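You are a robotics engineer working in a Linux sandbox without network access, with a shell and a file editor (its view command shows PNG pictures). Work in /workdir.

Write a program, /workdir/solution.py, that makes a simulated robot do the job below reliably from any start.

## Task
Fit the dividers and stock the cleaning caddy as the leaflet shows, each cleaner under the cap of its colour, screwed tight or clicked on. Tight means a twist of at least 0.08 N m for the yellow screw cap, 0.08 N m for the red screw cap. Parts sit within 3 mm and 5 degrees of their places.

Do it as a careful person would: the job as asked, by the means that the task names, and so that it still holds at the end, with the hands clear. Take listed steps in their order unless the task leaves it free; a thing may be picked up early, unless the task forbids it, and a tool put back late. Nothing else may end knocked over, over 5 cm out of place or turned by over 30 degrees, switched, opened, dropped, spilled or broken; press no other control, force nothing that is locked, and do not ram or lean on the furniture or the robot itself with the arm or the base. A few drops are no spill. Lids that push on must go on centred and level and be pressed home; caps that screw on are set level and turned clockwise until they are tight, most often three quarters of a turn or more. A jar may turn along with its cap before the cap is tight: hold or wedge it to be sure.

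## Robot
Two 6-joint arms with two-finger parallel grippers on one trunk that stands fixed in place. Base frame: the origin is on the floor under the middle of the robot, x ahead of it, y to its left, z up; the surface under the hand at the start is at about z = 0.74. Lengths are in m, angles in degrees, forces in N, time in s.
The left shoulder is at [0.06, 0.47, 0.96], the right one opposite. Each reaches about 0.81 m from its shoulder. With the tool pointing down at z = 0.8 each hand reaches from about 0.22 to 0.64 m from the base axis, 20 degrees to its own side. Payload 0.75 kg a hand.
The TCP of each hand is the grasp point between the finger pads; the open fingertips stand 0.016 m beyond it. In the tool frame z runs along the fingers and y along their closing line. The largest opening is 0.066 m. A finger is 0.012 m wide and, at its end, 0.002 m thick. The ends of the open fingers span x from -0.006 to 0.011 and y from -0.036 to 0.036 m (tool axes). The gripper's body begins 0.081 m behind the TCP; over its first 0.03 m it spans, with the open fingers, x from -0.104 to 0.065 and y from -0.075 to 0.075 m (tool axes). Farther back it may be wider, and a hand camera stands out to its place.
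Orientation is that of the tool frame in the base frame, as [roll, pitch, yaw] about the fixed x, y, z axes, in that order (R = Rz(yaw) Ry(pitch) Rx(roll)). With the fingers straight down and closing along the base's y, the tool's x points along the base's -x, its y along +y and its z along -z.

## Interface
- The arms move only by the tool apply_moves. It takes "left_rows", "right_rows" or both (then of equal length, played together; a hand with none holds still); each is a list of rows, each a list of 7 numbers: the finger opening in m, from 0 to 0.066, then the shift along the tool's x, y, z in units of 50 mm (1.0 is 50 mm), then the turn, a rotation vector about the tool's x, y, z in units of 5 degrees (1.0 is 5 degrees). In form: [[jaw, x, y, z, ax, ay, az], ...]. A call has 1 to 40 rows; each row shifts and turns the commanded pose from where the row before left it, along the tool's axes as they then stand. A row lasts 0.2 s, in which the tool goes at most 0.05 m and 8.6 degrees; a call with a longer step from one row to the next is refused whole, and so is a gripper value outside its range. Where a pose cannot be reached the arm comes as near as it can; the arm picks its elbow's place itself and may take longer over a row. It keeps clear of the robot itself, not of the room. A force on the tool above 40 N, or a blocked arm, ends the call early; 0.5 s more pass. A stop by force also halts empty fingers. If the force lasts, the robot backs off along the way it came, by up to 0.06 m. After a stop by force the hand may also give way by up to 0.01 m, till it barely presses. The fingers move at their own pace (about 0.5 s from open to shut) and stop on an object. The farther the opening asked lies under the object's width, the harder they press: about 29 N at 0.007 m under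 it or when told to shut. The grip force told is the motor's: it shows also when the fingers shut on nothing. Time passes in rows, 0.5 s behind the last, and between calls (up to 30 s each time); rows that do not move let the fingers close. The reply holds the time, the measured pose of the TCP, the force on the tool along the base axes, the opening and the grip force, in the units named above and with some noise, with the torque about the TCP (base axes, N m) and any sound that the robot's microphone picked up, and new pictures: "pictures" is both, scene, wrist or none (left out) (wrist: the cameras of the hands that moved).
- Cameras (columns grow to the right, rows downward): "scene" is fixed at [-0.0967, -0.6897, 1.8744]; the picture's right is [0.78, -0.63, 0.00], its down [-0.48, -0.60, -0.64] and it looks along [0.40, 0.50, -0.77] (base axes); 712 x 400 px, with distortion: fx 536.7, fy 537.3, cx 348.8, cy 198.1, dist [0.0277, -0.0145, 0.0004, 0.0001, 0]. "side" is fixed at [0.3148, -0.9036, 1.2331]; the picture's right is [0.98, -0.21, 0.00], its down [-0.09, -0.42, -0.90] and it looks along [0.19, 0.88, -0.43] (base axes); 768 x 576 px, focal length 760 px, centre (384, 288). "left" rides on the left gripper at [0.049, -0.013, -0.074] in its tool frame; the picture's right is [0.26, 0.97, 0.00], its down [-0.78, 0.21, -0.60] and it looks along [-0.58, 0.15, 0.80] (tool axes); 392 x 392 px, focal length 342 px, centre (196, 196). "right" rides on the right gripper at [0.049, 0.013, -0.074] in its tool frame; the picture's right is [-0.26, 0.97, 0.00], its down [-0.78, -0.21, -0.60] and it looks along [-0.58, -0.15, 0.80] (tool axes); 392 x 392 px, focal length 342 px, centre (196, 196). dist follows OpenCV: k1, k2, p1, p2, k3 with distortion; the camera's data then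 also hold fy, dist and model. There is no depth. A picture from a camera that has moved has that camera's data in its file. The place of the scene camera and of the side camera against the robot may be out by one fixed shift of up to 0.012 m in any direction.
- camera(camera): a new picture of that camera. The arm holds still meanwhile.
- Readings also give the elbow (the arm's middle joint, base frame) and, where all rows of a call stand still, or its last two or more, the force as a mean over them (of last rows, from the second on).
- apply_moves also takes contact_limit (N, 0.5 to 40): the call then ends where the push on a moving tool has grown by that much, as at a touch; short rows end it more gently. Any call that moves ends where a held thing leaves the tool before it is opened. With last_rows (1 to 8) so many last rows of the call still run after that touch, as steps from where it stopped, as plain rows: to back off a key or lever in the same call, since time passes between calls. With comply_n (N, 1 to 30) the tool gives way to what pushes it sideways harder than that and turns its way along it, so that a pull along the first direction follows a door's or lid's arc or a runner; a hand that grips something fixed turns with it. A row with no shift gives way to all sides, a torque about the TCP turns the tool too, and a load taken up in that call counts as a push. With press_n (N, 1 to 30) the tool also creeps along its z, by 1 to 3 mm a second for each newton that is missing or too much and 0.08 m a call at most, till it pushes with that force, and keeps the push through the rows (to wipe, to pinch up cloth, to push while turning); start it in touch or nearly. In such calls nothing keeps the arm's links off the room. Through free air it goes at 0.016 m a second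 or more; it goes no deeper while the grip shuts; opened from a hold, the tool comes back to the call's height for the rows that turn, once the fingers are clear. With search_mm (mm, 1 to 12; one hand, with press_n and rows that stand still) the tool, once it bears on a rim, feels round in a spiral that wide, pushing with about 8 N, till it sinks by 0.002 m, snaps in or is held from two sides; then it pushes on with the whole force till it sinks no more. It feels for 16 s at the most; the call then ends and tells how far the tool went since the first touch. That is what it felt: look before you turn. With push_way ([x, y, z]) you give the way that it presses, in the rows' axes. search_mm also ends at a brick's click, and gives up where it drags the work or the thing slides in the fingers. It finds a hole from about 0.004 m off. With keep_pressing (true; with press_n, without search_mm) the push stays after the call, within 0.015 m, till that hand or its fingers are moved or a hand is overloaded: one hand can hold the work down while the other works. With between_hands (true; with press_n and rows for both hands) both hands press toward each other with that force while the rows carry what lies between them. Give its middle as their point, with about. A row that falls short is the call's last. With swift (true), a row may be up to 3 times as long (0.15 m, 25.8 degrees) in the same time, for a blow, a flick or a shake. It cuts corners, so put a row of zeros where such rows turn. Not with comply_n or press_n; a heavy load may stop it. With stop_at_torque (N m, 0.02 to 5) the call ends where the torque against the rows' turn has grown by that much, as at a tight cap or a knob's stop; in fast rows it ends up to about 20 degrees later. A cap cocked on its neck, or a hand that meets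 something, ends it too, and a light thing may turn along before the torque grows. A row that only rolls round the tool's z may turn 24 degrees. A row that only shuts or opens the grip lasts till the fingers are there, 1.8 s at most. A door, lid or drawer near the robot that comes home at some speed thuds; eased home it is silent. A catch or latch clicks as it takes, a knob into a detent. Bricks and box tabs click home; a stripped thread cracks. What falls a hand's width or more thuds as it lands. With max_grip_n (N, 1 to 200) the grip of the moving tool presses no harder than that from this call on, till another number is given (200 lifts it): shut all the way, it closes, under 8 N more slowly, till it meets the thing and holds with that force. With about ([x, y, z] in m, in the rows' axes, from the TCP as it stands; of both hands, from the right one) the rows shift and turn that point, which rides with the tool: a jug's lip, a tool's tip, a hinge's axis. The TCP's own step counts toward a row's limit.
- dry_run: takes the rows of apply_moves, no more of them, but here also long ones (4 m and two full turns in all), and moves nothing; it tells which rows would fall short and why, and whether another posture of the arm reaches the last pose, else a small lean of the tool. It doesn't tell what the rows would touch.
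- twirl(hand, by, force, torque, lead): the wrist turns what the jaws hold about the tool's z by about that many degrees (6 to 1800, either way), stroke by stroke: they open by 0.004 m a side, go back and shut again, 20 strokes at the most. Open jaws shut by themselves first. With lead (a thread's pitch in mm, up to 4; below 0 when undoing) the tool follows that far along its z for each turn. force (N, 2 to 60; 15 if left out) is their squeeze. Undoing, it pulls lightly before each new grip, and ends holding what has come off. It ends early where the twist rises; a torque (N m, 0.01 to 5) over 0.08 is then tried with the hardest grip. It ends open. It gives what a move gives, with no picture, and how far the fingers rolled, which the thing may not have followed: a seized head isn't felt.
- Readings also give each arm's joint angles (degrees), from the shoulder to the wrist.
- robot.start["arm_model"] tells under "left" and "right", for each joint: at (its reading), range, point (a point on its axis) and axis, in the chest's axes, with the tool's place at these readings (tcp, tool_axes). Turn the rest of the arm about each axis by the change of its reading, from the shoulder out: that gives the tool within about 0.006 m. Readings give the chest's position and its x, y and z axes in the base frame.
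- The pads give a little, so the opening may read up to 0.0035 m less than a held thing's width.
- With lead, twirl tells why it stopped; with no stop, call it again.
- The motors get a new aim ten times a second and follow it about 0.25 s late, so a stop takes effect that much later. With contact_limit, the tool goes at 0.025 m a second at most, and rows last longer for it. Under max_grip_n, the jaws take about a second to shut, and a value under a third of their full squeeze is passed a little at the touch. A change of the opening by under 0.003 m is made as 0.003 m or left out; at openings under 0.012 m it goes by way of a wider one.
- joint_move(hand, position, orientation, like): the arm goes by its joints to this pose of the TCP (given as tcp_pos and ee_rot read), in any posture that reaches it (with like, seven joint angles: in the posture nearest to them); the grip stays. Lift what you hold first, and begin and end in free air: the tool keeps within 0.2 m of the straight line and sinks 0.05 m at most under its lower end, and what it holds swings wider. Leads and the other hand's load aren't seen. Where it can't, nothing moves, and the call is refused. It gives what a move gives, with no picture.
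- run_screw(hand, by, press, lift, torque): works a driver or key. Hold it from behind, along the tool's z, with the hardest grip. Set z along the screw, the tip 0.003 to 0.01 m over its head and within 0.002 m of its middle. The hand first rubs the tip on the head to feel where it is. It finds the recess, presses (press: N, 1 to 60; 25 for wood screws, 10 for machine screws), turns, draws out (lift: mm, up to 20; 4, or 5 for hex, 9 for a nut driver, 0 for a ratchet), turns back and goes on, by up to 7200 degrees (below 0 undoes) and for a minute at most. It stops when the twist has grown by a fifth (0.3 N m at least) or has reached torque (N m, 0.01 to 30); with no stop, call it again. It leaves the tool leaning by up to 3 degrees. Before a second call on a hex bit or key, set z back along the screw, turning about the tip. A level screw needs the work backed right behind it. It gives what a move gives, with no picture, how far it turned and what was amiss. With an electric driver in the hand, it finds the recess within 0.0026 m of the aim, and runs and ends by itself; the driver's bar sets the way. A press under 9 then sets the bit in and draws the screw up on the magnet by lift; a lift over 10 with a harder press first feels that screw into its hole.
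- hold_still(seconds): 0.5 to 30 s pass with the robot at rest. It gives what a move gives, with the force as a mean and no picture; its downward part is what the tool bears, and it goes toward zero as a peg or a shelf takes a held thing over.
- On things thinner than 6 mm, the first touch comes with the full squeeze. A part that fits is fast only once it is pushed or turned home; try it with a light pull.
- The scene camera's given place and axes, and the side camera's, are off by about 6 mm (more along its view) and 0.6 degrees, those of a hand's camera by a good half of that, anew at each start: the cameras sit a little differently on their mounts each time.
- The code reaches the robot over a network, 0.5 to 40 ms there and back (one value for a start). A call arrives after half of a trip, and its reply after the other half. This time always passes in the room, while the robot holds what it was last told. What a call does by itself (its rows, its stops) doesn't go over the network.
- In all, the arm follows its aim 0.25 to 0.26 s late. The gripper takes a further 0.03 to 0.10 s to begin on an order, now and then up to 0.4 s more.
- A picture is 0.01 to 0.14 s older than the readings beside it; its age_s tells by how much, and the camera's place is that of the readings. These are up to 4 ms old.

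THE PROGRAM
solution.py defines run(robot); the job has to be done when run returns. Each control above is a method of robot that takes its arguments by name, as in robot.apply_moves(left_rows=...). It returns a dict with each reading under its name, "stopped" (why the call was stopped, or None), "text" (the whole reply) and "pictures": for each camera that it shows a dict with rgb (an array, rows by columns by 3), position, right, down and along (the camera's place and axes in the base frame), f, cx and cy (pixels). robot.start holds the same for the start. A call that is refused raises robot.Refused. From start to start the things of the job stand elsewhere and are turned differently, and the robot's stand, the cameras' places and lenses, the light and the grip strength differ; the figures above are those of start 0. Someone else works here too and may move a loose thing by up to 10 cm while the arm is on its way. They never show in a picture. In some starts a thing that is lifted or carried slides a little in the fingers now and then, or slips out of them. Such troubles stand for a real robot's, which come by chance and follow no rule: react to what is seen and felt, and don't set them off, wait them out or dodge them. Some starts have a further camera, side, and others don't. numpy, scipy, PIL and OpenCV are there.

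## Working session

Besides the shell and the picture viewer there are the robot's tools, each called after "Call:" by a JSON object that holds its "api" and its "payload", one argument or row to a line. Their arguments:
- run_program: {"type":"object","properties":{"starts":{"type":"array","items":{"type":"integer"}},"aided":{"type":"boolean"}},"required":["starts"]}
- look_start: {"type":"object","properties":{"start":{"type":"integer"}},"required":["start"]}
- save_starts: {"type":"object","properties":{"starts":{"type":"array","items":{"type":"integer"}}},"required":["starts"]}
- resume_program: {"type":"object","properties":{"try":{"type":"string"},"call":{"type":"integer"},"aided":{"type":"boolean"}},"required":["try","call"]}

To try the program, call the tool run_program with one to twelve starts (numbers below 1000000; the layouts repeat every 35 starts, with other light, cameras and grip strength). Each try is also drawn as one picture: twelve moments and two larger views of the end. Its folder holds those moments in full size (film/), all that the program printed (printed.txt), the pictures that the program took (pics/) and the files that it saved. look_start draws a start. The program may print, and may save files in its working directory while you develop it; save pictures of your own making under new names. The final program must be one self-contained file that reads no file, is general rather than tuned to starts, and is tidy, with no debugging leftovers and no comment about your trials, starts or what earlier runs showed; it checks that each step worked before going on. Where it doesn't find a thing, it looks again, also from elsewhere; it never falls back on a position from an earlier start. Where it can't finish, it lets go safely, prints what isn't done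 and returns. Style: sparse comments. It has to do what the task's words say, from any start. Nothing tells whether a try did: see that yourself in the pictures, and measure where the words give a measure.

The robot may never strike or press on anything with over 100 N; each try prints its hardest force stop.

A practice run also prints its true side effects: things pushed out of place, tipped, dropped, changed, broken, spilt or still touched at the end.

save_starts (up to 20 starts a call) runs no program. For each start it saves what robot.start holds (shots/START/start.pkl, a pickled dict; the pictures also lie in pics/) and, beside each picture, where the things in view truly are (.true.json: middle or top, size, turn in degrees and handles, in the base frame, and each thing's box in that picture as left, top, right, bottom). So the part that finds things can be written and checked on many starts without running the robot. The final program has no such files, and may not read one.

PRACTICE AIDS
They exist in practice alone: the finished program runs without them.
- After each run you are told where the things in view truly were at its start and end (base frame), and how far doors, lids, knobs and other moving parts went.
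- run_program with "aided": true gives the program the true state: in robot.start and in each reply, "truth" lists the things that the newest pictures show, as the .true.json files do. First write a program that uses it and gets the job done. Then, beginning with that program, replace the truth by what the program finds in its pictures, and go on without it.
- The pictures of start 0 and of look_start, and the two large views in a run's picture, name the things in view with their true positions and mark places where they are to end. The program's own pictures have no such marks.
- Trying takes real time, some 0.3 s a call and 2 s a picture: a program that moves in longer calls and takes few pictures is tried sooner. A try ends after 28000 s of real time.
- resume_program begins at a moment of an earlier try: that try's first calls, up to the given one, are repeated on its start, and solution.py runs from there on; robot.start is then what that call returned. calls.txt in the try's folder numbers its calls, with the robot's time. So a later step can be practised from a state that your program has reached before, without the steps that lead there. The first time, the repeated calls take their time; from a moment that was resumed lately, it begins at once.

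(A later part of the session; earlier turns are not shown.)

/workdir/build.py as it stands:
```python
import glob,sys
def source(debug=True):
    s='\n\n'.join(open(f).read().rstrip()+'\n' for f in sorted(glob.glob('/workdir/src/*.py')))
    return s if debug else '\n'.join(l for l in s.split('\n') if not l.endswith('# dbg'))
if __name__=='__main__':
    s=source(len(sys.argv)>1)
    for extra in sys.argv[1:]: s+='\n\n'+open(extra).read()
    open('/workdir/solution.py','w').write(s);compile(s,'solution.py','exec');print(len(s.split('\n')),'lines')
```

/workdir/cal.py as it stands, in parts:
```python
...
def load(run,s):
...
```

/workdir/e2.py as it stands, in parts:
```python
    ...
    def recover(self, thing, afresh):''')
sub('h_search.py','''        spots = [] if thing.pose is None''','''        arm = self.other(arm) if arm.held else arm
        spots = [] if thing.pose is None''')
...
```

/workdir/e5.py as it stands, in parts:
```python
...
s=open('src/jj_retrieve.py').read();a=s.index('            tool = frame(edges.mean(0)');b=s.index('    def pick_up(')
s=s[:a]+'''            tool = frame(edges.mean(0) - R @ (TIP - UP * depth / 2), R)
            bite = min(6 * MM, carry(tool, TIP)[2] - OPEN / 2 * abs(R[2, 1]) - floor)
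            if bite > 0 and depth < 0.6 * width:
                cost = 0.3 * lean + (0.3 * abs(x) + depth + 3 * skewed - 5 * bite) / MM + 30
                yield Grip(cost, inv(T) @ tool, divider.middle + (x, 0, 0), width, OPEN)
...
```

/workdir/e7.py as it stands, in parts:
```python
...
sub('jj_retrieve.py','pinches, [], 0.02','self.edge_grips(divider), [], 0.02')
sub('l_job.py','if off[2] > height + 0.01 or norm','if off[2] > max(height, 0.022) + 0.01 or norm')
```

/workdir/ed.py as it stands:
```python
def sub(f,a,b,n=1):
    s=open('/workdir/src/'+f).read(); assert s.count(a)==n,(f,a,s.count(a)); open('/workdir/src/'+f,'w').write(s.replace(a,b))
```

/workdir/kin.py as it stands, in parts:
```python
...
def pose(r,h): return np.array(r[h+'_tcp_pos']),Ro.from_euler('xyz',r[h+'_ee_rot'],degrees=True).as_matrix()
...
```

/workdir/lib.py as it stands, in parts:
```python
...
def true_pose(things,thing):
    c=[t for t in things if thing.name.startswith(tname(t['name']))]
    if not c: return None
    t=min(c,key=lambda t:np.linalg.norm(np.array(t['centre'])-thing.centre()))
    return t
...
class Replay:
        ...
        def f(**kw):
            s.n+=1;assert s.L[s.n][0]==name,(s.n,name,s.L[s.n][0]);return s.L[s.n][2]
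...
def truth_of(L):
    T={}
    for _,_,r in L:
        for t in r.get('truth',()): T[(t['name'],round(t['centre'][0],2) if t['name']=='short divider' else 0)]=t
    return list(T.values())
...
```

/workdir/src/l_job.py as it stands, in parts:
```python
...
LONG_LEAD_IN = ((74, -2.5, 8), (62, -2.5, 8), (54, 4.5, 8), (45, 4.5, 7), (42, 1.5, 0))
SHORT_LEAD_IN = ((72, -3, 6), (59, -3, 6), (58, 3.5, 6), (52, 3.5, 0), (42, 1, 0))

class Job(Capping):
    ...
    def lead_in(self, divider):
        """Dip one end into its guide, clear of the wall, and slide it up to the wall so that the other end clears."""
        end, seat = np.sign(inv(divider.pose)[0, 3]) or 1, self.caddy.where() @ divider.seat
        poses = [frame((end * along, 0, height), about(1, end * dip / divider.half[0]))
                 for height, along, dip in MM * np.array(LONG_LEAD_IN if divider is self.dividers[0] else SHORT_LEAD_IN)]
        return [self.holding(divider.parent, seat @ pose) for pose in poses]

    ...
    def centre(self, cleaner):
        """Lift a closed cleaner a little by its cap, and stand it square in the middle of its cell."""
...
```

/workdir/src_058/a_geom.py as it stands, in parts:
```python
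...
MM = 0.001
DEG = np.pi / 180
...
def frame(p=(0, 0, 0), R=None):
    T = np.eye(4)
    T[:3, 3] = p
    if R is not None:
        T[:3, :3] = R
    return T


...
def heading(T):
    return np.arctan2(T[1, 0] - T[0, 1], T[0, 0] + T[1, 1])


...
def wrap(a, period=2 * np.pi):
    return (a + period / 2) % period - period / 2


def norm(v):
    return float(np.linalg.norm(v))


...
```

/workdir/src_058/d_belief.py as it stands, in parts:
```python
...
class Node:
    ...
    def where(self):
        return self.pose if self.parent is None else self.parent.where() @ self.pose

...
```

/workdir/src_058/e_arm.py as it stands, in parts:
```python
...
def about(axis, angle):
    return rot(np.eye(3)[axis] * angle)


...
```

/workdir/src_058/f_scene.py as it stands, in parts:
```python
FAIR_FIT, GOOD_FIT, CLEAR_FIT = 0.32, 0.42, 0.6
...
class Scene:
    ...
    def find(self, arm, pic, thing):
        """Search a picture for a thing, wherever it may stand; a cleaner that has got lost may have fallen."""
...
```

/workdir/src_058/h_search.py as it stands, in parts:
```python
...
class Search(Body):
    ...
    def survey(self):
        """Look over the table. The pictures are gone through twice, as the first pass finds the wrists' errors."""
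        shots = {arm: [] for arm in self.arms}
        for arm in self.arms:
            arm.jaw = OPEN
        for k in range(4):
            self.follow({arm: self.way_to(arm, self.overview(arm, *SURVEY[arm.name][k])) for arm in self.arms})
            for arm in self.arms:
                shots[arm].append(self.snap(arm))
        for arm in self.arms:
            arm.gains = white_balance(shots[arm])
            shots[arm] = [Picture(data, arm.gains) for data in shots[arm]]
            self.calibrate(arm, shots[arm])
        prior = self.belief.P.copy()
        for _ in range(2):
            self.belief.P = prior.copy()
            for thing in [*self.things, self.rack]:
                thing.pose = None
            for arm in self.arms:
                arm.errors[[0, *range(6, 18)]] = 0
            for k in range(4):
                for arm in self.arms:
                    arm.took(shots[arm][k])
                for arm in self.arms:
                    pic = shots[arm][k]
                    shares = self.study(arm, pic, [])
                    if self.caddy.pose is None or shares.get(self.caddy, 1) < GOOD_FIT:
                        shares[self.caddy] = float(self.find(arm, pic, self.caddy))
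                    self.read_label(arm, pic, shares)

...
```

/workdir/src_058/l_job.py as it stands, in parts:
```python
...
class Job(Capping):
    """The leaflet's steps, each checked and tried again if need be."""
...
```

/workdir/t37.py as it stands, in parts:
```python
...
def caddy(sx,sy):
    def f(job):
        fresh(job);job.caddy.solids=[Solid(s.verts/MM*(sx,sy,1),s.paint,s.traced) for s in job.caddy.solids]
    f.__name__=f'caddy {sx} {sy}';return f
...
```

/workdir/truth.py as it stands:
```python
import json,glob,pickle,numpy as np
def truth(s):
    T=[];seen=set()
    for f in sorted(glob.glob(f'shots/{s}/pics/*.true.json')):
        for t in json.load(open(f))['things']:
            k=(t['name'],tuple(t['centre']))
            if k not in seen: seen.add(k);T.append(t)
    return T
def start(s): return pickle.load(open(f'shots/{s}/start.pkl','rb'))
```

```bash
cd /workdir && cat src/j_place.py src/k_caps.py
```

```text
class Placing(Handling):
    """One hand brings a part to its seat while the other one watches."""

    def __init__(self, robot):
        super().__init__(robot)
        self.sides = []

    def host(self, part):
        return self.cleaners[self.caps.index(part)] if part in self.caps else self.caddy

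    def seats(self, part):
        """The poses that a part may take on its host, each with a cost."""
        if part is self.dividers[0]:
            return [(0, standing(0, 0, CADDY_FLOOR, yaw)) for yaw in (0, np.pi)]
        if part in self.dividers:
            side = 1 if part is self.dividers[1] else -1
            return [(0, standing(side * CELL[0] / 2, 0, CADDY_FLOOR, yaw)) for yaw in (np.pi / 2, -np.pi / 2)]
        yaw = heading(part.where()) - heading(self.host(part).where())
        if part in self.caps:
            return [(0.05 * abs(turn), standing(0, 0, CAP_SEATS[self.host(part).kind], yaw + turn * DEG))
                    for turn in range(-90, 91, 15)]
        _, _, column, row = STOCK[self.cleaners.index(part)]
        if part.kind == "bottle":
            yaw -= wrap(yaw, np.pi / 2)
        return [(100 * abs(turn), standing(column * CELL[0], row * CELL[1], CADDY_FLOOR, yaw + turn * np.pi / 2))
                for turn in (0, 1, -1)]

    def places(self, part):
        return [(cost, self.host(part).where() @ seat) for cost, seat in self.seats(part)]

    def seated(self, divider):
        """Its ends are hidden by the walls, which also hold them: what counts is its height and its face."""
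        offs = [gap(np.eye(4), inv(place) @ divider.where()) for _, place in self.places(divider)]
        return divider.parent not in self.arms and any(
            abs(off[0]) < 0.012 and abs(off[1]) < 4.5 * MM and off[2] < 4 * MM and norm(off[3:]) < 5 * DEG
            for off in offs)

    def off(self, part, seat):
        return gap(self.host(part).where() @ seat, part.where())

    def over(self, arm, height):
        """The tool's pose that holds its load this high over its seat."""
        return self.holding(arm, self.host(arm.held).where() @ raised(arm.held.seat, height))

    @staticmethod
    def sight(origin, points, screens):
        distance, pieces = np.linalg.norm(points - origin, axis=1), []
        for solids, T in screens:
            T = frame(-origin) @ T
            pieces += [(None, solid, T) for solid in solids]
        return (cast(pieces, (points - origin) / distance[:, None])[1] > distance).mean()

    def post(self, worker, part, target, works, passes=()):
        """Send the free hand to where its camera has a good sight of the other one's work, from a fresh side."""
        eye, tool = self.other(worker), works[0]
        shift = tool @ inv(worker.where())
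        watched = {thing: shift @ thing.where() for thing in self.load_of(worker)} or {part: part.where()}
        if part in self.caps:
            watched[self.host(part)] = self.host(part).where()
        points = np.vstack([carry(T, skin(solid, 0.015)) for thing, T in watched.items() for solid in thing.solids])
        points = points[points[:, 2] > points[:, 2].max() - 0.045]
        points = points[::1 + len(points) // 80]
        walls = MM * np.array(block((-104, 0, 104), (-69, 69), (0, 62)))
        walls = carry(watched.get(self.caddy, self.caddy.where()), walls)
        screens = [(finger_shapes(round(worker.width, 4), False) + GRIPPER, tool), ([ROBOT_STAND], np.eye(4))]
        near = [(thing.solids, thing.where()) for thing in self.known()
                if thing not in watched and norm(thing.centre() - target) < 0.16]
        options = []
        for cost, T in self.vantages(eye, target, self.bearing(eye, target), 12 * DEG, 0.25, 90):
            lens = carry(T, eye.camera.pose[:3, 3])
            side = (lens - target) / norm(lens - target)
            stale = max([ramp(side @ used, 0.7, 0.95) for used in self.sides[-2:]], default=0)
            edge_on = max(0, 0.5 - abs(watched[part][:3, 1] @ side)) if part in self.dividers else 0
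            flat = max(0, (0.35 if part in self.caps else 0.55) - side[2])
            seen = self.sight(lens, points, screens + near) + 0.6 * self.sight(lens, walls, screens)
            remote = 2 * max(0, norm(lens - target) - 0.25) + 0.4 * ramp(lens[0], 0.19, 0.04)
            options.append((0.0015 * cost + 0.4 * stale + edge_on + 1.5 * flat + remote - seen, T))
        eye.jaw = OPEN
        self.travel(eye, self.first_clear(eye, sorted(options, key=lambda option: option[0]), works, passes))
        side = eye.camera.where()[:3, 3] - target
        self.sides.append(side / norm(side))
        print('   post az %.0f dip %.0f dist %.2f'%(np.arctan2(side[1],side[0])/DEG,np.arcsin(self.sides[-1][2])/DEG,norm(side)))  # dbg

    def watch(self, part):
        """Both cameras look at a part and its host; a host that is out of their sight is trusted."""
        host = self.host(part)
        arms = self.arms[::-1] if part.parent in self.cleaners else self.arms  # a cap's height shows best from aside
        seen = [self.look(arm, [self.caddy, host, part]) for arm in arms]
        found = {thing for shares in seen for thing, share in shares.items()
                 if share > (FAIR_FIT if thing.parent in self.arms else GOOD_FIT)}
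        found |= {thing.parent for thing in found - {part}}
        for thing in (host, part):
            if thing not in found and (thing is part or any(thing in shares for shares in seen)):
                raise Trouble(f"the {thing.name} is not seen where it should be")

    def take(self, arm, part, lift, rise):
        """Pick a part up, unless it is in the hand already, by a grip that also suits its seat."""
        if arm.held is None:
            grip, place = self.choose(arm, part, self.places(part), lift, rise)
            print('grip',part.name,grip.point/MM,'cost %.0f'%grip.cost,Rotation.from_matrix((part.where()@grip.tool)[:3,:3]).as_euler('xyz',degrees=True))  # dbg
            part.seat = inv(self.host(part).where()) @ place
            self.pick(arm, part, grip, lift)

    def bring(self, arm, rise, sweep=()):
        part, tool = arm.held, self.over(arm, 0)
        target = carry(self.host(part).where() @ part.seat, UP * (0 if part in self.caps else 0.06))
        self.approach(arm, self.over(arm, rise), part, target, [tool, raised(tool, rise), *sweep])

    def approach(self, arm, goal, part, target, works):
        self.post(arm, part, target, works, [arm.reached(q) for q in self.way_to(arm, goal)])
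        self.travel(arm, goal)

    def line_up(self, arm, height, within):
        """Look and correct until the load hangs this high over its seat."""
        part, aim = arm.held, height
        for k in range(5):
            self.watch(part)
            off = self.off(part, raised(part.seat, height))
            print('   off',off/U)  # dbg
            if off[2] < 5 * MM and norm(off[:2]) < within * (1 + k / 5) and norm(off[3:]) < (1.5 + k) * DEG:
                return
            if k and off[2] < -3 * MM:  # it may be dragging
                aim += 3 * MM
            self.move(arm, self.over(arm, aim), pace=SLOW)
            self.settle(arm, self.over(arm, aim), part.pose[:3, 3], within, 2)
        raise Trouble(f"the {part.name} does not come over its place")

    def set_down(self, arm):
        cleaner = arm.held
        for k in range(4):
            if k:
                self.move(arm, self.over(arm, 0.007), pace=0.004)
                cleaner.slide(1, spread(0.6, 1, 0.1 if self.cap_on(cleaner) else 0.4, 0.3))
            self.line_up(arm, 0.007, 3 * MM)
            self.move(arm, self.over(arm, 0.5 * MM), pace=0.004, free=False)
            print('   down',self.off(cleaner,cleaner.seat)/U)  # dbg
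            if norm(self.off(cleaner, cleaner.seat)[:2]) < (1.3 + 0.25 * k) * MM:
                break
        self.leave_in_cell(arm)
        self.watch(cleaner)

    def leave_in_cell(self, arm):
        self.caddy.loosen(spread(1, 0, 0, 0.5))
        self.stand(self.release(arm, self.caddy), CADDY_FLOOR, spread(2, 0.3, 0.2, 3))
        self.withdraw(arm, 0.06)
STROKE = 100 * DEG
TWIST = 0.15
PUSHES = (14, 19, 22, 25)
PULL = 0.025


class Capping(Righting):
    """Screwing and clicking caps on, with the left hand."""

    def sweep(self, cap, centre):
        """The tool's poses through that stroke about a screw cap which leaves the open fingers the most room."""
        options = []
        for yaw in np.radians(np.arange(-180, 180, 10)):
            poses = [frame(centre, pointing(yaw - turn)) for turn in np.linspace(0, STROKE, 7)]
            joints = [self.left.joints(T, 3 * DEG) for T in poses]
            if all(q is not None for q in joints) and np.abs(np.diff(joints, axis=0)).max() < 1:
                room = min(self.room(carry(T, hand_skin(OPEN)), [cap, self.host(cap)]) for T in poses)
                options.append((min(room, 0.012) - 0.002 * abs(joints[3][5]), poses))
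        if not options:
            raise Trouble(f"the {cap.name} is out of reach")
        return max(options, key=lambda option: option[0])[1]

    @staticmethod
    def held_square(cap):
        return tilt(cap.pose) < 4.5 * DEG and norm(inv(cap.pose)[:2, 3]) < 4 * MM

    def set_on(self, cap):
        """Lower a cap until it rests on its cleaner; returns whether the hand holds it ready for turning."""
        arm, cleaner, sweep = self.left, self.host(cap), ()
        rest, above = CAP_RESTS[cleaner.kind] - CAP_SEATS[cleaner.kind], cleaner.height - CAP_SEATS[cleaner.kind]
        self.take(arm, cap, above + 0.012, above + 0.018)
        if cap.kind == "screw cap" and self.held_square(cap):
            sweep = self.sweep(cap, self.over(arm, rest)[:3, 3])
            cap.seat = standing(*cap.seat[:3, 3], heading(inv(cleaner.where()) @ sweep[0] @ cap.pose))
        self.bring(arm, above + 0.018, sweep)
        for _ in range(2):
            self.line_up(arm, above + 0.006, 1.3 * MM)
            self.move(arm, self.over(arm, rest - 0.002), pace=0.003, free=False)
            cleaner.loosen(spread(1, 0, 0.5, 1))
            cap.slide(0.3)
            self.watch(cap)
            off = self.off(cap, raised(cap.seat, rest))
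            print('   set on',off/U); tr(self,cap.paint)  # dbg
            if norm(off[:2]) < 3 * MM and off[2] < 2.5 * MM and norm(off[3:5]) < 5 * DEG:
                return bool(sweep) and self.held_square(cap)
            self.move(arm, self.drawn_in(arm, raised(arm.where(), above + 0.01)), pace=SLOW, free=False)
            cleaner.loosen(spread(1, 0, 0.5, 1))
        raise Trouble(f"the {cap.name} does not sit level on the {cleaner.name}")

    def leave_on(self, cap, height):
        """The fingers have let go: the cap is taken to lie on its cleaner, which may have been shifted."""
        self.left.held = None
        cap.put(standing(0, 0, height), spread(0.7, 2.5, 1.5, 0), self.host(cap))
        self.host(cap).hand_to(self.caddy)
        self.stand(self.host(cap), CADDY_FLOOR, spread(3, 0.3, 0.2, 12 if cap.kind == "screw cap" else 1))
        self.caddy.loosen(spread(1, 0, 0, 0.5))

    def sits(self, cap, height):
        """Whether a cap lies level on its cleaner, no higher than this; in doubt it is looked at from other sides."""
        for k in range(3):
            if k:
                cap.loosen(spread(1, 3, 2, 0))
                self.post(self.left, cap, cap.centre(), [self.left.where()])
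            self.watch(cap)
            off = self.off(cap, standing(0, 0, height))
            print('   sits',off/U); tr(self,cap.paint)  # dbg
            if norm(off[:2]) < 3 * MM and off[2] < 3 * MM and norm(off[3:5]) < 5 * DEG:
                return True
        return False

    def lay_down(self, cap):
        rest = CAP_RESTS[self.host(cap).kind]
        self.let_go(self.left, self.host(cap), 0.035)
        self.leave_on(cap, rest)
        if not self.sits(cap, rest):
            raise Trouble(f"the {cap.name} lies askew")

    def fasten(self, cap):
        cap.put(standing(0, 0, CAP_SEATS[self.host(cap).kind]), spread(0.15, 0.4, 0.1, 0), self.host(cap))
        cap.fast = True

    def press_home(self, cap):
        cleaner = self.host(cap)
        if cap.parent is not cleaner or not self.sits(cap, CAP_RESTS[cleaner.kind]):
            self.heard = ""
            self.set_on(cap)
            self.lay_down(cap)
        if "snap" not in self.heard:
            self.press(self.left, cap.top(), PUSHES, "snap")
            self.leave_on(cap, CAP_SEATS[cleaner.kind])
        if not self.sits(cap, CAP_SEATS[cleaner.kind]):
            raise Trouble(f"the {cap.name} does not go home")

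    def try_pull(self, cap):
        """Lift a cap a little: it is on if its cleaner's paint still shows right under it."""
        arm, eye, cleaner = self.left, self.right, self.host(cap)
        self.take(arm, cleaner, PULL, PULL)
        for _ in range(3):
            self.post(arm, cap, cap.centre(), [arm.where()])
            pic = self.shoot(eye)
            self.observe(eye, pic, [self.caddy, cap], [cap])
            print('   pull',self.filled(eye.camera.where(), pic, cleaner, cleaner.where())); tr(self,cap.paint)  # dbg
            if self.filled(eye.camera.where(), pic, cleaner, cleaner.where())[1] > 0.7:
                return
        arm.held = cap
        cap.hand_to(arm)
        cleaner.put(inv(self.caddy.where()) @ cleaner.origin, spread(3, 0.3, 0.2, 1), self.caddy)
        raise Trouble(f"the {cap.name} has not clicked on")

    def click_on(self, cap):
        """A click between two calls goes unheard, so without one the cap is tried with a pull."""
        if self.left.held is not self.host(cap):
            self.press_home(cap)
        if "snap" not in self.heard:
            self.try_pull(cap)
        self.fasten(cap)

    def straddle(self, cap):
        """Bring the open fingers down on both sides of a screw cap that lies on its bottle."""
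        arm = self.left
        sweep, arm.jaw = self.sweep(cap, cap.top()), 2 * cap.half[0] + 0.016
        self.approach(arm, self.drawn_in(arm, raised(sweep[0], 0.03)), cap, cap.centre(), sweep)
        self.move(arm, sweep[0], pace=SLOW)
        self.settle(arm, sweep[0], within=2 * MM, tries=2)

    def screw_on(self, cap):
        """Turn the cap stroke by stroke; it is tight when the bottle, wedged in its cell, stops two in a row."""
        arm, bottle, stops = self.left, self.host(cap), 0
        if cap.parent is not bottle and not self.set_on(cap):
            self.lay_down(cap)
        if cap.parent is bottle:
            self.straddle(cap)
        start = raised(arm.where(), min(0, cap.top()[2] - arm.where()[2, 3]) - 0.002)
        self.leave_on(cap, CAP_SEATS["bottle"] + 0.002)
        for stroke in range(16):
            if stroke:
                arm.jaw = 2 * cap.half[0] + 0.014
                self.move(arm, start, free=False)
            reply = self.call("twirl", hand=arm.name, by=STROKE / DEG, force=15, torque=TWIST, lead=3)
            arm.jaw, stopped = min(arm.width, OPEN), reply["stopped"] or ""
            self.take_aim(arm)
            if "nothing" in stopped:
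                raise Trouble(f"the fingers have lost the {cap.name}")
            stops = stops + 1 if "torque asked" in stopped else 0
            if stops == 2:
                break
        self.withdraw(arm, 0.04)
        ran_down = stops == 2 and stroke > 6
        if not self.sits(cap, (CAP_RESTS if ran_down else CAP_SEATS)["bottle"]):
            self.unscrew(cap)
            raise Trouble(f"the {cap.name} did not take the thread")
        if stops < 2:
            raise Trouble(f"the {cap.name} is not tight yet")
        self.fasten(cap)

    def unscrew(self, cap):
        arm = self.left
        self.straddle(cap)
        self.call("twirl", hand=arm.name, by=-900, force=20, lead=-3)
        if arm.width < 2 * cap.half[0] + 0.003:
            arm.jaw, arm.held, arm.gripped = 0, cap, arm.width
            cap.put(frame(PAD * UP + UP * 0.7 * cap.height, pointing(0)), spread(2, 3, 2, 0), arm)
        else:
            arm.jaw = min(arm.width, OPEN)
        self.take_aim(arm)
```

```bash
cd /workdir && python3 - <<'E'
from ed import sub
sub('l_job.py','''SHORT_LEAD_IN = ((72, -3, 6), (59, -3, 6), (58, 3.5, 6), (52, 3.5, 0), (42, 1, 0))''','''SHORT_LEAD_IN = ((72, -3.5, 6), (58, -3.5, 6), (58, 2, 6), (47, 2.5, 3), (42, 0, 0))''')
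sub('l_job.py','''        poses = [frame((end * along, 0, height), about(1, end * dip / divider.half[0]))
                 for height, along, dip in MM * np.array(LONG_LEAD_IN if divider is self.dividers[0] else SHORT_LEAD_IN)]
''','''        way = MM * np.array(LONG_LEAD_IN if divider is self.dividers[0] else SHORT_LEAD_IN)
        poses = [frame((end * along, 0, height), about(1, end * dip / divider.half[0])) for height, along, dip in way]
''')
E
cat t67.py; head -40 runs/060_start4101/full.txt | sed 's/  */ /g' | cut -c1-220
```

```text
# survey replay over all logs: where the caddy was found, with merit details
exec(open('lib.py').read())
import io,contextlib
from multiprocessing import Pool
_find=Job.find
def find(s,arm,pic,thing):
    global DEBUG
    DEBUG=thing is s.caddy
    out=io.StringIO()
    with contextlib.redirect_stdout(out): r=_find(s,arm,pic,thing)
    if DEBUG and r:
        t=true_pose(s.T,thing);l=max(out.getvalue().strip().split('\n'),key=lambda l:float(l.split('merit')[1].split()[0]))
        s.notes.append('%s %s err %.0f/%.0f'%(arm.name[0],l[l.index('share'):-6],norm(thing.centre()-t['centre'])/MM,wrap(heading(thing.where())-t['yaw']*DEG,np.pi)/DEG))
    DEBUG=False
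    return r
Job.find=find
def one(f):
    try:
        L=pickle.load(open(f,'rb'))
        if len(L)<13 or [x[0] for x in L[1:4]]!=['apply_moves','camera','camera'] or L[0][2]['t']>1: return
        job=Job(Replay(L));job.T=truth_of(L[:13]);job.notes=[]
        with contextlib.redirect_stdout(io.StringIO()): job.survey()
        t=true_pose(job.T,job.caddy)
        bad=[(th.name,th.pose is None or (th.centre()-true_pose(job.T,th)["centre"])/MM) for th in job.things if th.pose is None or true_pose(job.T,th) and norm(th.centre()-true_pose(job.T,th)['centre'])>0.02]
        return '%s %s lab %d yaw %.0f %s'%(f.split('/')[1],list(dict.fromkeys(job.notes)),job.label_known,wrap(heading(job.caddy.where())-t['yaw']*DEG)/DEG,bad)
    except Exception as e: return f+' '+repr(e)
fs={f.split('start')[1]:f for f in sorted(glob.glob('runs/*/log_0000.pkl'))}
fs=[f for f in fs.values() if not sys.argv[1:] or any(a in f for a in sys.argv[1:])]
with Pool(2) as p:
    for r in p.imap(one,fs):
        if r: print(r,flush=True)
=== checkpoint 000 call 0
[1] 3s 13 l [0.3999, 0.1742, 1.0161] w0.066 g0.1 F[-4.0, 3.1, -1.5] r [0.4065, -0.3623, 1.0204] w0.066 g0.1 F[-4.5, -0.7, -1.7] 
[4] 6s 9 l [0.3346, 0.3148, 1.0272] w0.066 g0.0 F[3.6, -2.6, 1.6] r [0.4361, -0.4225, 1.0208] w0.066 g0.1 F[-3.2, -1.7, -1.2] 
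[7] 8s 7 l [0.3077, 0.1108, 1.017] w0.066 g0.1 F[-2.9, 4.5, -1.6] r [0.3811, -0.174, 1.0214] w0.066 g0.1 F[-3.2, -3.8, -2.7] 
[10] 10s 9 l [0.5521, 0.3417, 0.9708] w0.066 g0.1 F[-5.6, 0.8, -1.1] r [0.3383, -0.0659, 0.9953] w0.066 g0.1 F[-2.5, -4.3, -2.0] 
 [12] left sees short_divi:0.90 short_divi:0.94 long_divid:0.99
 [12] right sees 
 [12] left sees orange_cap:0.97 red_cap:1.00 green_cap:0.97 blue_cap:1.00 short_divi:0.79 long_divid:0.98
 [12] right sees red_bottle:0.97 blue_can:0.96 orange_can:0.83 green_shak:0.90 purple_sha:0.91
 [12] left sees yellow_cap:0.96 orange_cap:1.00 blue_cap:0.94 green_cap:0.94 red_cap:1.00 short_divi:0.92 long_divid:0.99
 [12] right sees blue_cap:1.00 blue_can:0.81 short_divi:0.74 short_divi:0.71 long_divid:0.94
 [12] left sees red_cap:1.00 orange_cap:1.00 green_cap:0.86 caddy:0.63 short_divi:0.83 short_divi:0.86 long_divid:0.63
 [12] right sees purple_cap:0.90 blue_cap:1.00 long_divid:1.00
 [12] left sees short_divi:0.90 short_divi:1.00 long_divid:0.99
 [12] right sees 
 [12] left sees orange_cap:0.97 red_cap:1.00 green_cap:0.97 blue_cap:1.00 short_divi:0.79 long_divid:0.97
 [12] right sees red_bottle:0.96 blue_can:0.95 orange_can:0.85 green_shak:0.90 purple_sha:0.94
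 [12] left sees yellow_cap:0.93 orange_cap:1.00 blue_cap:0.94 green_cap:0.94 red_cap:1.00 short_divi:0.92 long_divid:0.99
 [12] right sees blue_cap:1.00 blue_can:0.80 short_divi:0.78 long_divid:0.94
 [12] left sees red_cap:1.00 orange_cap:1.00 caddy:0.65 short_divi:0.84 short_divi:0.81 long_divid:0.78
 [12] right sees purple_cap:0.90 blue_cap:1.00 long_divid:1.00
=== prepare caddy True call 12
=== checkpoint 012 call 12
[13] 18s 11 r [0.508, 0.0545, 0.8477] w0.066 g0.1 F[-5.8, -5.6, 0.0] 
 [14] right sees blue_cap:1.00 green_cap:0.96 orange_cap:0.97 red_cap:1.00 short_divi:0.78 long_divid:1.00 caddy:0.03
[15] 20s 4 r [0.4929, 0.0319, 0.8483] w0.066 g0.2 F[6.0, 5.6, -1.2] 
 [16] right sees blue_cap:1.00 yellow_cap:1.00 green_cap:0.97 orange_cap:0.97 red_cap:1.00 short_divi:0.77 caddy:0.04
[17] 22s 4 l [0.6036, 0.4625, 0.9219] w0.066 g0.0 F[-6.8, 0.1, -0.8] 
 refit long divider 0.57 -> 0.88 [ 1.25 -5.03 -2.72 -0.95 0.61 0.74]
 [18] left sees red_cap:1.00 green_cap:0.85 blue_cap:0.78 caddy:0.18 short_divi:0.41 short_divi:0.57 long_divid:0.88
[19] 26s 19 l [0.5841, 0.2169, 0.8963] w0.066 g0.0 F[-7.5, 4.1, -0.7] 
 [20] left sees long_divid:1.00 caddy:0.24
[21] 32s 23 l [0.596, 0.4935, 0.9691] w0.066 g0.0 F[-6.3, -0.3, -1.9] 
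 [22] left sees red_cap:1.00 green_cap:0.85 blue_cap:0.81 purple_cap:1.00 short_divi:0.62 long_divid:0.89 caddy:0.14 short_divi:0.58
[23] 36s 17 l [0.5511, 0.2173, 0.9697] w0.066 g0.0 F[-7.2, 3.2, -1.7] 
 [24] left sees short_divi:0.84 long_divid:0.70 caddy:0.30
trouble: no grip on the caddy is in reach
 TRUE cleaning caddy [0.505, -0.151, 0.771] yaw=-94.0 tilt=0 foot_top_z=[0.74, 0.802]
[26] 37s 1 l [0.5514, 0.2171, 0.9695] w0.066 g0.0 F[-7.4, 3.1, -1.6] 
[27] 38s 3 l [0.5526, 0.2171, 0.9998] w0.066 g0.0 F[-6.9, 3.8, -2.5] 
```

```bash
cd /workdir && python3 build.py devrun.py x9.py; python3 t67.py 4101; python3 ov.py 060_start4101 4 1 2 3 5 6 8 9 11 12 2>&1 | tail -3; cat ov.py | head -30
```

```text
2734 lines
060_start4101 ['l share 0.64 n 102 shown 0.91 fill 1.00 merit 0.64 err 523/-85', 'l share 0.65 n 102 shown 0.90 fill 1.00 merit 0.65 err 526/-85'] lab 0 yaw 95 [('caddy', array([122.68, 510.76,   0.09]))]
import sys,glob
from mont import mont
d=glob.glob('runs/'+sys.argv[1]+'*')[0];cols=int(sys.argv[2]);sc=float(sys.argv[3])
fs=[]
for a in sys.argv[4:]:
    if '-' in a:
        lo,hi=map(int,a.split('-'));fs+=[f for f in sorted(glob.glob(d+'/ov/*.jpg')) if lo<=int(f.split('/')[-1][:3])<=hi]
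    else: fs+=glob.glob(f'{d}/ov/{int(a):03d}*.jpg')
mont(fs,'v/m.png',cols,sc)
```

```bash
cd /workdir && ls runs/060_start4101/pics | head -20; cat mont.py; cat lib.py | head -70
```

```text
000_left.json
000_left.png
000_right.json
000_right.png
000_scene.json
000_scene.png
000_side.json
000_side.png
002_left.json
002_left.png
003_right.json
003_right.png
006_left.json
006_left.png
007_right.json
007_right.png
009_left.json
009_left.png
010_right.json
010_right.png
import sys
from PIL import Image, ImageDraw
def mont(files,out,cols=3,scale=1.0,crop=None):
    ims=[f if isinstance(f,Image.Image) else Image.open(f).convert('RGB') for f in files]
    if crop: ims=[i.crop(crop) for i in ims]
    ims=[i.resize((int(i.width*scale),int(i.height*scale)),Image.BICUBIC) for i in ims]
    w=max(i.width for i in ims);h=max(i.height for i in ims)
    W=Image.new('RGB',(w*min(cols,len(ims)),h*((len(ims)+cols-1)//cols)))
    for k,(i,f) in enumerate(zip(ims,files)):
        if isinstance(f,str): ImageDraw.Draw(i).text((3,3),f.split('/')[-1],fill=(255,0,255))
        W.paste(i,(w*(k%cols),h*(k//cols)))
    W.save(out)
if __name__=='__main__':
    import glob
    d=sys.argv[1];cols=int(sys.argv[2]);sc=float(sys.argv[3])
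    fs=[f for a in sys.argv[4:] for f in sorted(glob.glob(f'{d}/pics/{a}*.png'))]
    mont(fs,'v/m.png',cols,sc)
import glob,pickle,time,sys
import os
for _f in sorted(glob.glob('/workdir/'+os.environ.get('SRC','src')+'/*.py')): exec(compile(open(_f).read(),_f,'exec'))
import truth as TR
from PIL import Image
from mont import mont
np.set_printoptions(suppress=True,linewidth=200,formatter={'float':lambda x:'%6.2f'%x})
U=np.repeat([MM,DEG],3)
def tname(n):
    w=n.split()
    if n=='cleaning caddy': return 'caddy'
    if w[-1] in('cap','lid'): return w[0]+' cap'
    return n
def true_pose(things,thing):
    c=[t for t in things if thing.name.startswith(tname(t['name']))]
    if not c: return None
    t=min(c,key=lambda t:np.linalg.norm(np.array(t['centre'])-thing.centre()))
    return t
def errs(sc,things):
    for th in sc.known():
        t=true_pose(things,th)
        if t is None: continue
        per={'caddy':np.pi,'divider':np.pi,'bottle':np.pi/2}.get(th.kind)
        print('   %-16s'%th.name,(th.centre()-t['centre'])/MM,'%5.1f'%(wrap(heading(th.where())-t['yaw']*DEG,per)/DEG if per else 0),'sd',np.sqrt(np.diag(sc.belief.P)[th.slots])/U)
def overlay(sc,arm,pic,scale=1.5,things=None):
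    im=cv2.resize(pic.rgb,None,fx=scale,fy=scale,interpolation=cv2.INTER_CUBIC);C=arm.camera.where()
    arm.fingers.solids=finger_shapes(round(arm.width,4),True)
    for th in (things or sc.known())+[arm.fingers]:
        if th.pose is None: continue
        o=Outline(pic,th,inv(C)@th.where(),sc.pieces(C,th))
        if len(o.uv)==0: continue
        off,w=o.search(pic,3);good=((abs(off)<1.1)&(w>.08)).any(1)
        for uv,g in zip(o.uv,good): cv2.circle(im,tuple(int(x) for x in ((uv+.5)*scale-.5)*8),8,(255,0,255) if g else (0,255,255),-1,8,3)
    return Image.fromarray(im)
class Replay:
    Refused=KeyError
    def __init__(s,L): s.L=L;s.start=L[0][2];s.n=0
    def __getattr__(s,name):
        def f(**kw):
            s.n+=1;assert s.L[s.n][0]==name,(s.n,name,s.L[s.n][0]);return s.L[s.n][2]
        return f
def load_log(d): return sum((pickle.load(open(f,'rb')) for f in sorted(glob.glob(d+'/log*.pkl'))),[])
def truth_of(L):
    T={}
    for _,_,r in L:
        for t in r.get('truth',()): T[(t['name'],round(t['centre'][0],2) if t['name']=='short divider' else 0)]=t
    return list(T.values())
class _U(pickle.Unpickler):
    def persistent_load(s,n): return globals().get(n)
def load_ck(path): return _U(open('/workdir/runs/'+path,'rb')).load()
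def load_at(run,n): return _U(open(f'/workdir/v/at_{run}_{n}.pkl','rb')).load()
```

```bash
cd /workdir && python3 mont.py runs/060_start4101 4 0.9 002 003 006 007 009 010 012 013
```

```text
(no output)
```

View /workdir/v/m.png

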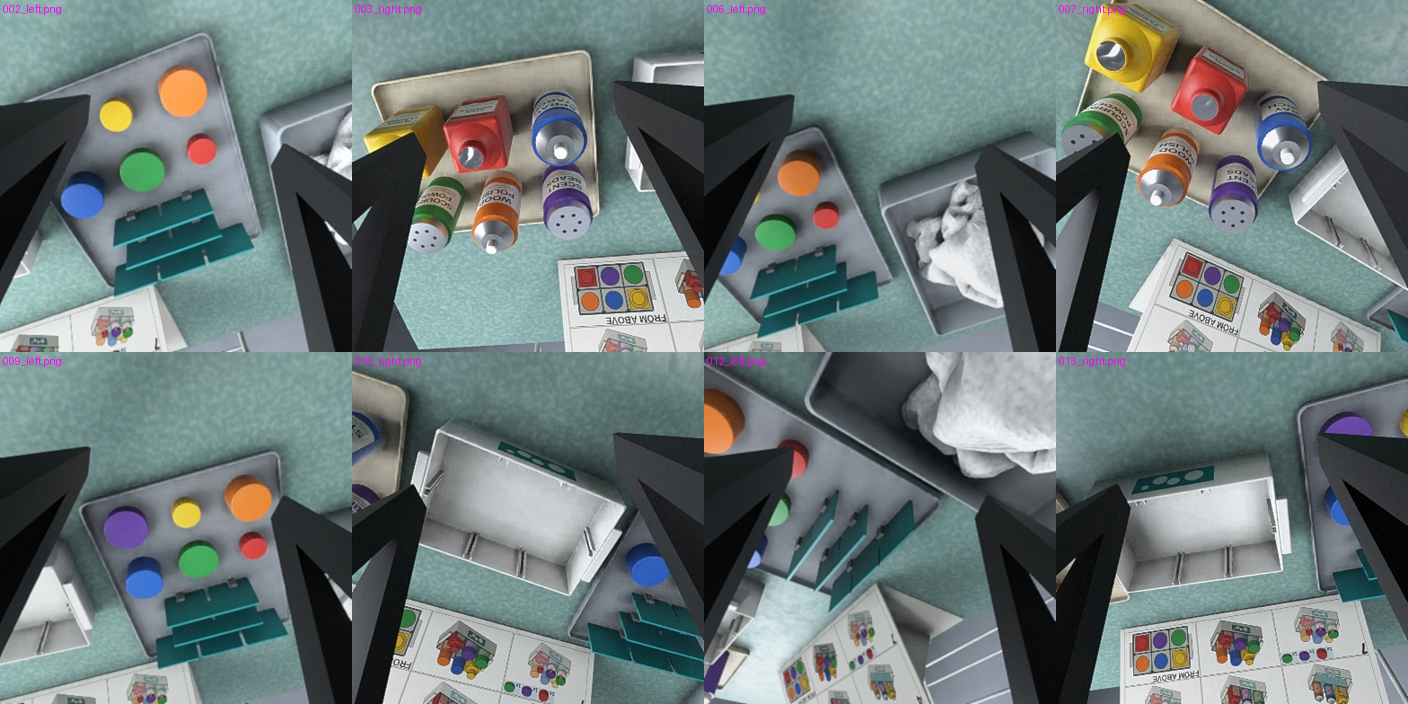

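```bash
cd /workdir && cat > t72.py <<'E'
# every caddy match in every survey picture
exec(open('lib.py').read())
import io,contextlib,copy
from multiprocessing import Pool
_rl=Job.read_label
def read_label(s,arm,pic,shares):
    global DEBUG
    s.cnt+=1
    if s.cnt>8:
        keep=(s.caddy.pose,s.belief.P.copy(),s.label_known,[a.errors.copy() for a in s.arms],[(t,None if t.pose is None else t.pose.copy()) for t in s.things+[s.rack]])
        fuse=s.belief.fuse;s.belief.fuse=lambda *a:None
        s.caddy.pose=None;DEBUG=True;out=io.StringIO()
        with contextlib.redirect_stdout(out): r=s.find(arm,pic,s.caddy)
        DEBUG=False
        if r:
            t=true_pose(s.T,s.caddy);l=max([l for l in out.getvalue().strip().split('\n') if 'False' in l],key=lambda l:float(l.split('merit')[1].split()[0])).split('share')[1].split()
            bad=norm(s.caddy.centre()-t['centre'])>0.03 or abs(wrap(heading(s.caddy.where())-t['yaw']*DEG,np.pi))>0.2
            s.notes.append('%s%d:%s/%s%s'%(arm.name[0],(s.cnt-9)//2,l[8],l[2],' BAD' if bad else ''))
        del s.belief.fuse
        s.caddy.pose,s.belief.P,s.label_known=keep[:3]
    return _rl(s,arm,pic,shares)
Job.read_label=read_label
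def one(f):
    try:
        L=pickle.load(open(f,'rb'))
        if len(L)<13 or [x[0] for x in L[1:4]]!=['apply_moves','camera','camera'] or L[0][2]['t']>1: return
        job=Job(Replay(L));job.T=truth_of(L[:13]);job.notes=[];job.cnt=0
        with contextlib.redirect_stdout(io.StringIO()): job.survey()
        return '%s %s'%(f.split('/')[1],'  '.join(job.notes))
    except Exception as e: return f+' '+repr(e)
fs={f.split('start')[1]:f for f in sorted(glob.glob('runs/*/log_0000.pkl'))}
fs=[f for f in fs.values() if not sys.argv[1:] or any(a in f for a in sys.argv[1:])]
print(len(fs))
with Pool(2) as p:
    for r in p.imap(one,fs):
        if r: print(r,flush=True)
E
nproc; timeout 560 python3 t72.py > v/t72.txt; cut -c5- v/t72.txt
```

```text
2

start43 r2:0.84/182  r3:0.87/178
start46 l2:0.84/104  r2:0.92/222  r3:0.83/170
start50 r2:0.96/165  r3:0.88/147
start47 l2:0.92/116  r2:0.74/201  r3:0.87/188
start55 l2:0.71/115  r2:0.87/202  r3:0.86/170
start48 l2:0.75/116  r2:0.74/195  r3:0.76/174
start60 r2:0.99/177  r3:0.77/165
start1005 l2:0.97/102  r2:0.95/175  r3:0.93/174
start2029 r2:0.93/175  r3:0.71/188
start4001 l2:0.76/106  r2:0.90/196  r3:0.72/168
start4002 l2:0.84/112  r2:0.78/192  r3:0.97/191
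start4003 l2:0.64/117  r2:0.82/195  r3:0.78/174
start4004 l2:0.93/113  r2:0.98/177  r3:0.85/236
start4005 r2:1.00/153  r3:0.88/178
start4006 r2:0.98/165  r3:0.61/173
start4007 l2:0.88/121  r2:0.85/201  r3:0.90/208
start4008 r2:0.95/160  r3:0.78/209
start4009 r2:0.96/202  r3:0.95/191
start4011 l2:0.86/140  r2:0.80/164  r3:0.80/184
start4012 l2:0.78/120  r2:0.90/173  l3:0.56/108 BAD  r3:0.80/172
start4013 l2:0.83/107  r2:0.95/176  r3:0.75/157
start4014 l2:0.69/163  r2:0.82/247  r3:0.71/236
start4015 r2:0.95/171  r3:0.76/165
start4016 r1:0.67/135  r2:0.83/201  r3:0.78/171
start4017 r2:0.85/186  r3:0.86/185
start4018 r2:0.78/195  r3:0.74/163
start4019 r2:0.86/180  r3:0.83/211
start4020 l2:0.82/126  r2:0.79/219  r3:0.75/223
start4021 r2:0.89/188  r3:0.94/193
start4022 l2:0.91/112  r2:0.92/201  r3:0.90/204
start4023 l2:0.85/117  r2:0.81/188  r3:0.97/176
start4024 r2:0.96/181  r3:0.75/186
start4031 r2:0.80/221  r3:0.72/214
start4036 l2:0.75/112  r2:0.85/201  r3:0.82/171
start4040 r2:1.00/150  r3:0.91/140
start4045 l2:0.60/117  r2:0.90/204  r3:0.79/172
start4050 r2:0.88/173  r3:0.83/164
start4051 r1:0.68/140  r2:0.81/200  r3:0.81/170
start4052 l2:0.76/107  r2:0.85/183  r3:0.79/181
start4053 r2:0.91/195  r3:0.58/164
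start4054 l2:0.81/106  r2:0.87/178  r3:0.91/207
start4066 r2:0.75/228  r3:0.71/221
start4055 l2:0.77/114  r2:0.74/225  r3:0.72/218
start4056 r2:0.89/191  r3:0.87/194
start4057 l2:0.93/121  r2:0.93/201  r3:0.82/201
start4070 l2:0.77/122  r2:0.77/176  r3:0.90/186
start4071 r1:0.53/124  l2:0.85/105  r2:0.91/200  r3:0.77/170
start4072 l2:0.83/115  r2:0.81/172  r3:0.94/190
start6018 l2:0.89/107  r2:0.82/187  r3:0.95/175
start6020 l2:0.74/112  r2:0.91/198  r3:0.78/166
start6011 r1:0.89/143  r2:0.91/222  r3:0.80/171
start6013 r2:0.90/195  r3:0.66/167
start6016 l2:0.43/111 BAD  r2:0.99/166  r3:0.87/191
start6019 r2:0.95/182  r3:0.78/186
start4101 l1:0.64/102 BAD  r2:0.78/230  r3:0.73/216
start4102 l2:0.77/150  r2:0.86/218  r3:0.74/226
start4103 r2:0.86/187  r3:0.89/173
start4104 r1:0.93/134  r2:0.78/168  r3:0.79/147
start4105 l2:0.89/119  r2:0.81/175  r3:0.94/191
start4106 r1:0.46/121  l2:0.80/112  r2:0.91/197  r3:0.78/172
```

```bash
cd /workdir && python3 - <<'E'
from ed import sub
sub('h_search.py','''                    if self.caddy.pose is None or shares.get(self.caddy, 1) < GOOD_FIT:
''','''                    if shares.get(self.caddy, 0) < GOOD_FIT:
''')
E
timeout 570 python3 t67.py > v/t67.txt; sed 's/\[.*\] lab/lab/' v/t67.txt | awk '{$1="";print}' | sort | uniq -c; grep -E "4101|4012|6016" v/t67.txt
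```

```text
      1  lab 0 yaw -0 []
      6  lab 0 yaw -180 []
      4  lab 0 yaw 0 []
      1  lab 0 yaw 180 [('yellow cap', True)]
      3  lab 0 yaw 180 []
      1  lab 1 yaw -0 [('yellow bottle', True)]
      6  lab 1 yaw -0 []
      1  lab 1 yaw -1 [('yellow cap', True)]
      8  lab 1 yaw -1 []
     21  lab 1 yaw 0 []
      8  lab 1 yaw 1 []
044_start4012 ['l share 0.75 n 120 shown 0.91 fill 1.00 merit 0.75 err 4/-0', 'l share 0.75 n 120 shown 0.91 fill 1.00 merit 0.75 err 12/1'] lab 1 yaw 0 []
057_start6016 ['l share 0.44 n 114 shown 0.68 fill 1.00 merit 0.44 err 55/89', 'r share 0.99 n 169 shown 0.94 fill 1.00 merit 0.99 err 7/-0', 'l share 0.45 n 112 shown 0.68 fill 1.00 merit 0.45 err 55/89', 'r share 0.99 n 166 shown 0.94 fill 1.00 merit 0.99 err 15/-1'] lab 0 yaw -0 []
060_start4101 ['l share 0.64 n 102 shown 0.91 fill 1.00 merit 0.64 err 523/-85', 'r share 0.78 n 230 shown 0.97 fill 1.00 merit 0.78 err 12/1', 'l share 0.66 n 102 shown 0.90 fill 1.00 merit 0.66 err 525/-85', 'r share 0.77 n 230 shown 0.97 fill 1.00 merit 0.77 err 13/1'] lab 1 yaw 1 []
```

```bash
cd /workdir && python3 build.py && python3 lint.py; python3 dry.py 0 27 2>&1 | tail -5; cp solution.py final_062.py; rm -rf src_062; cp -r src src_062; awk 'length>120' solution.py | wc -l
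```

```text
2610 lines
undefined refusal 1088
undefined trouble 2549
0 [] rows 2419 shots 170 28s []
     label right [  0.14   0.07   1.00] 0.37
27 [] rows 2494 shots 167 29s []
     label right [  0.14   0.07   1.00] 0.37
0
```

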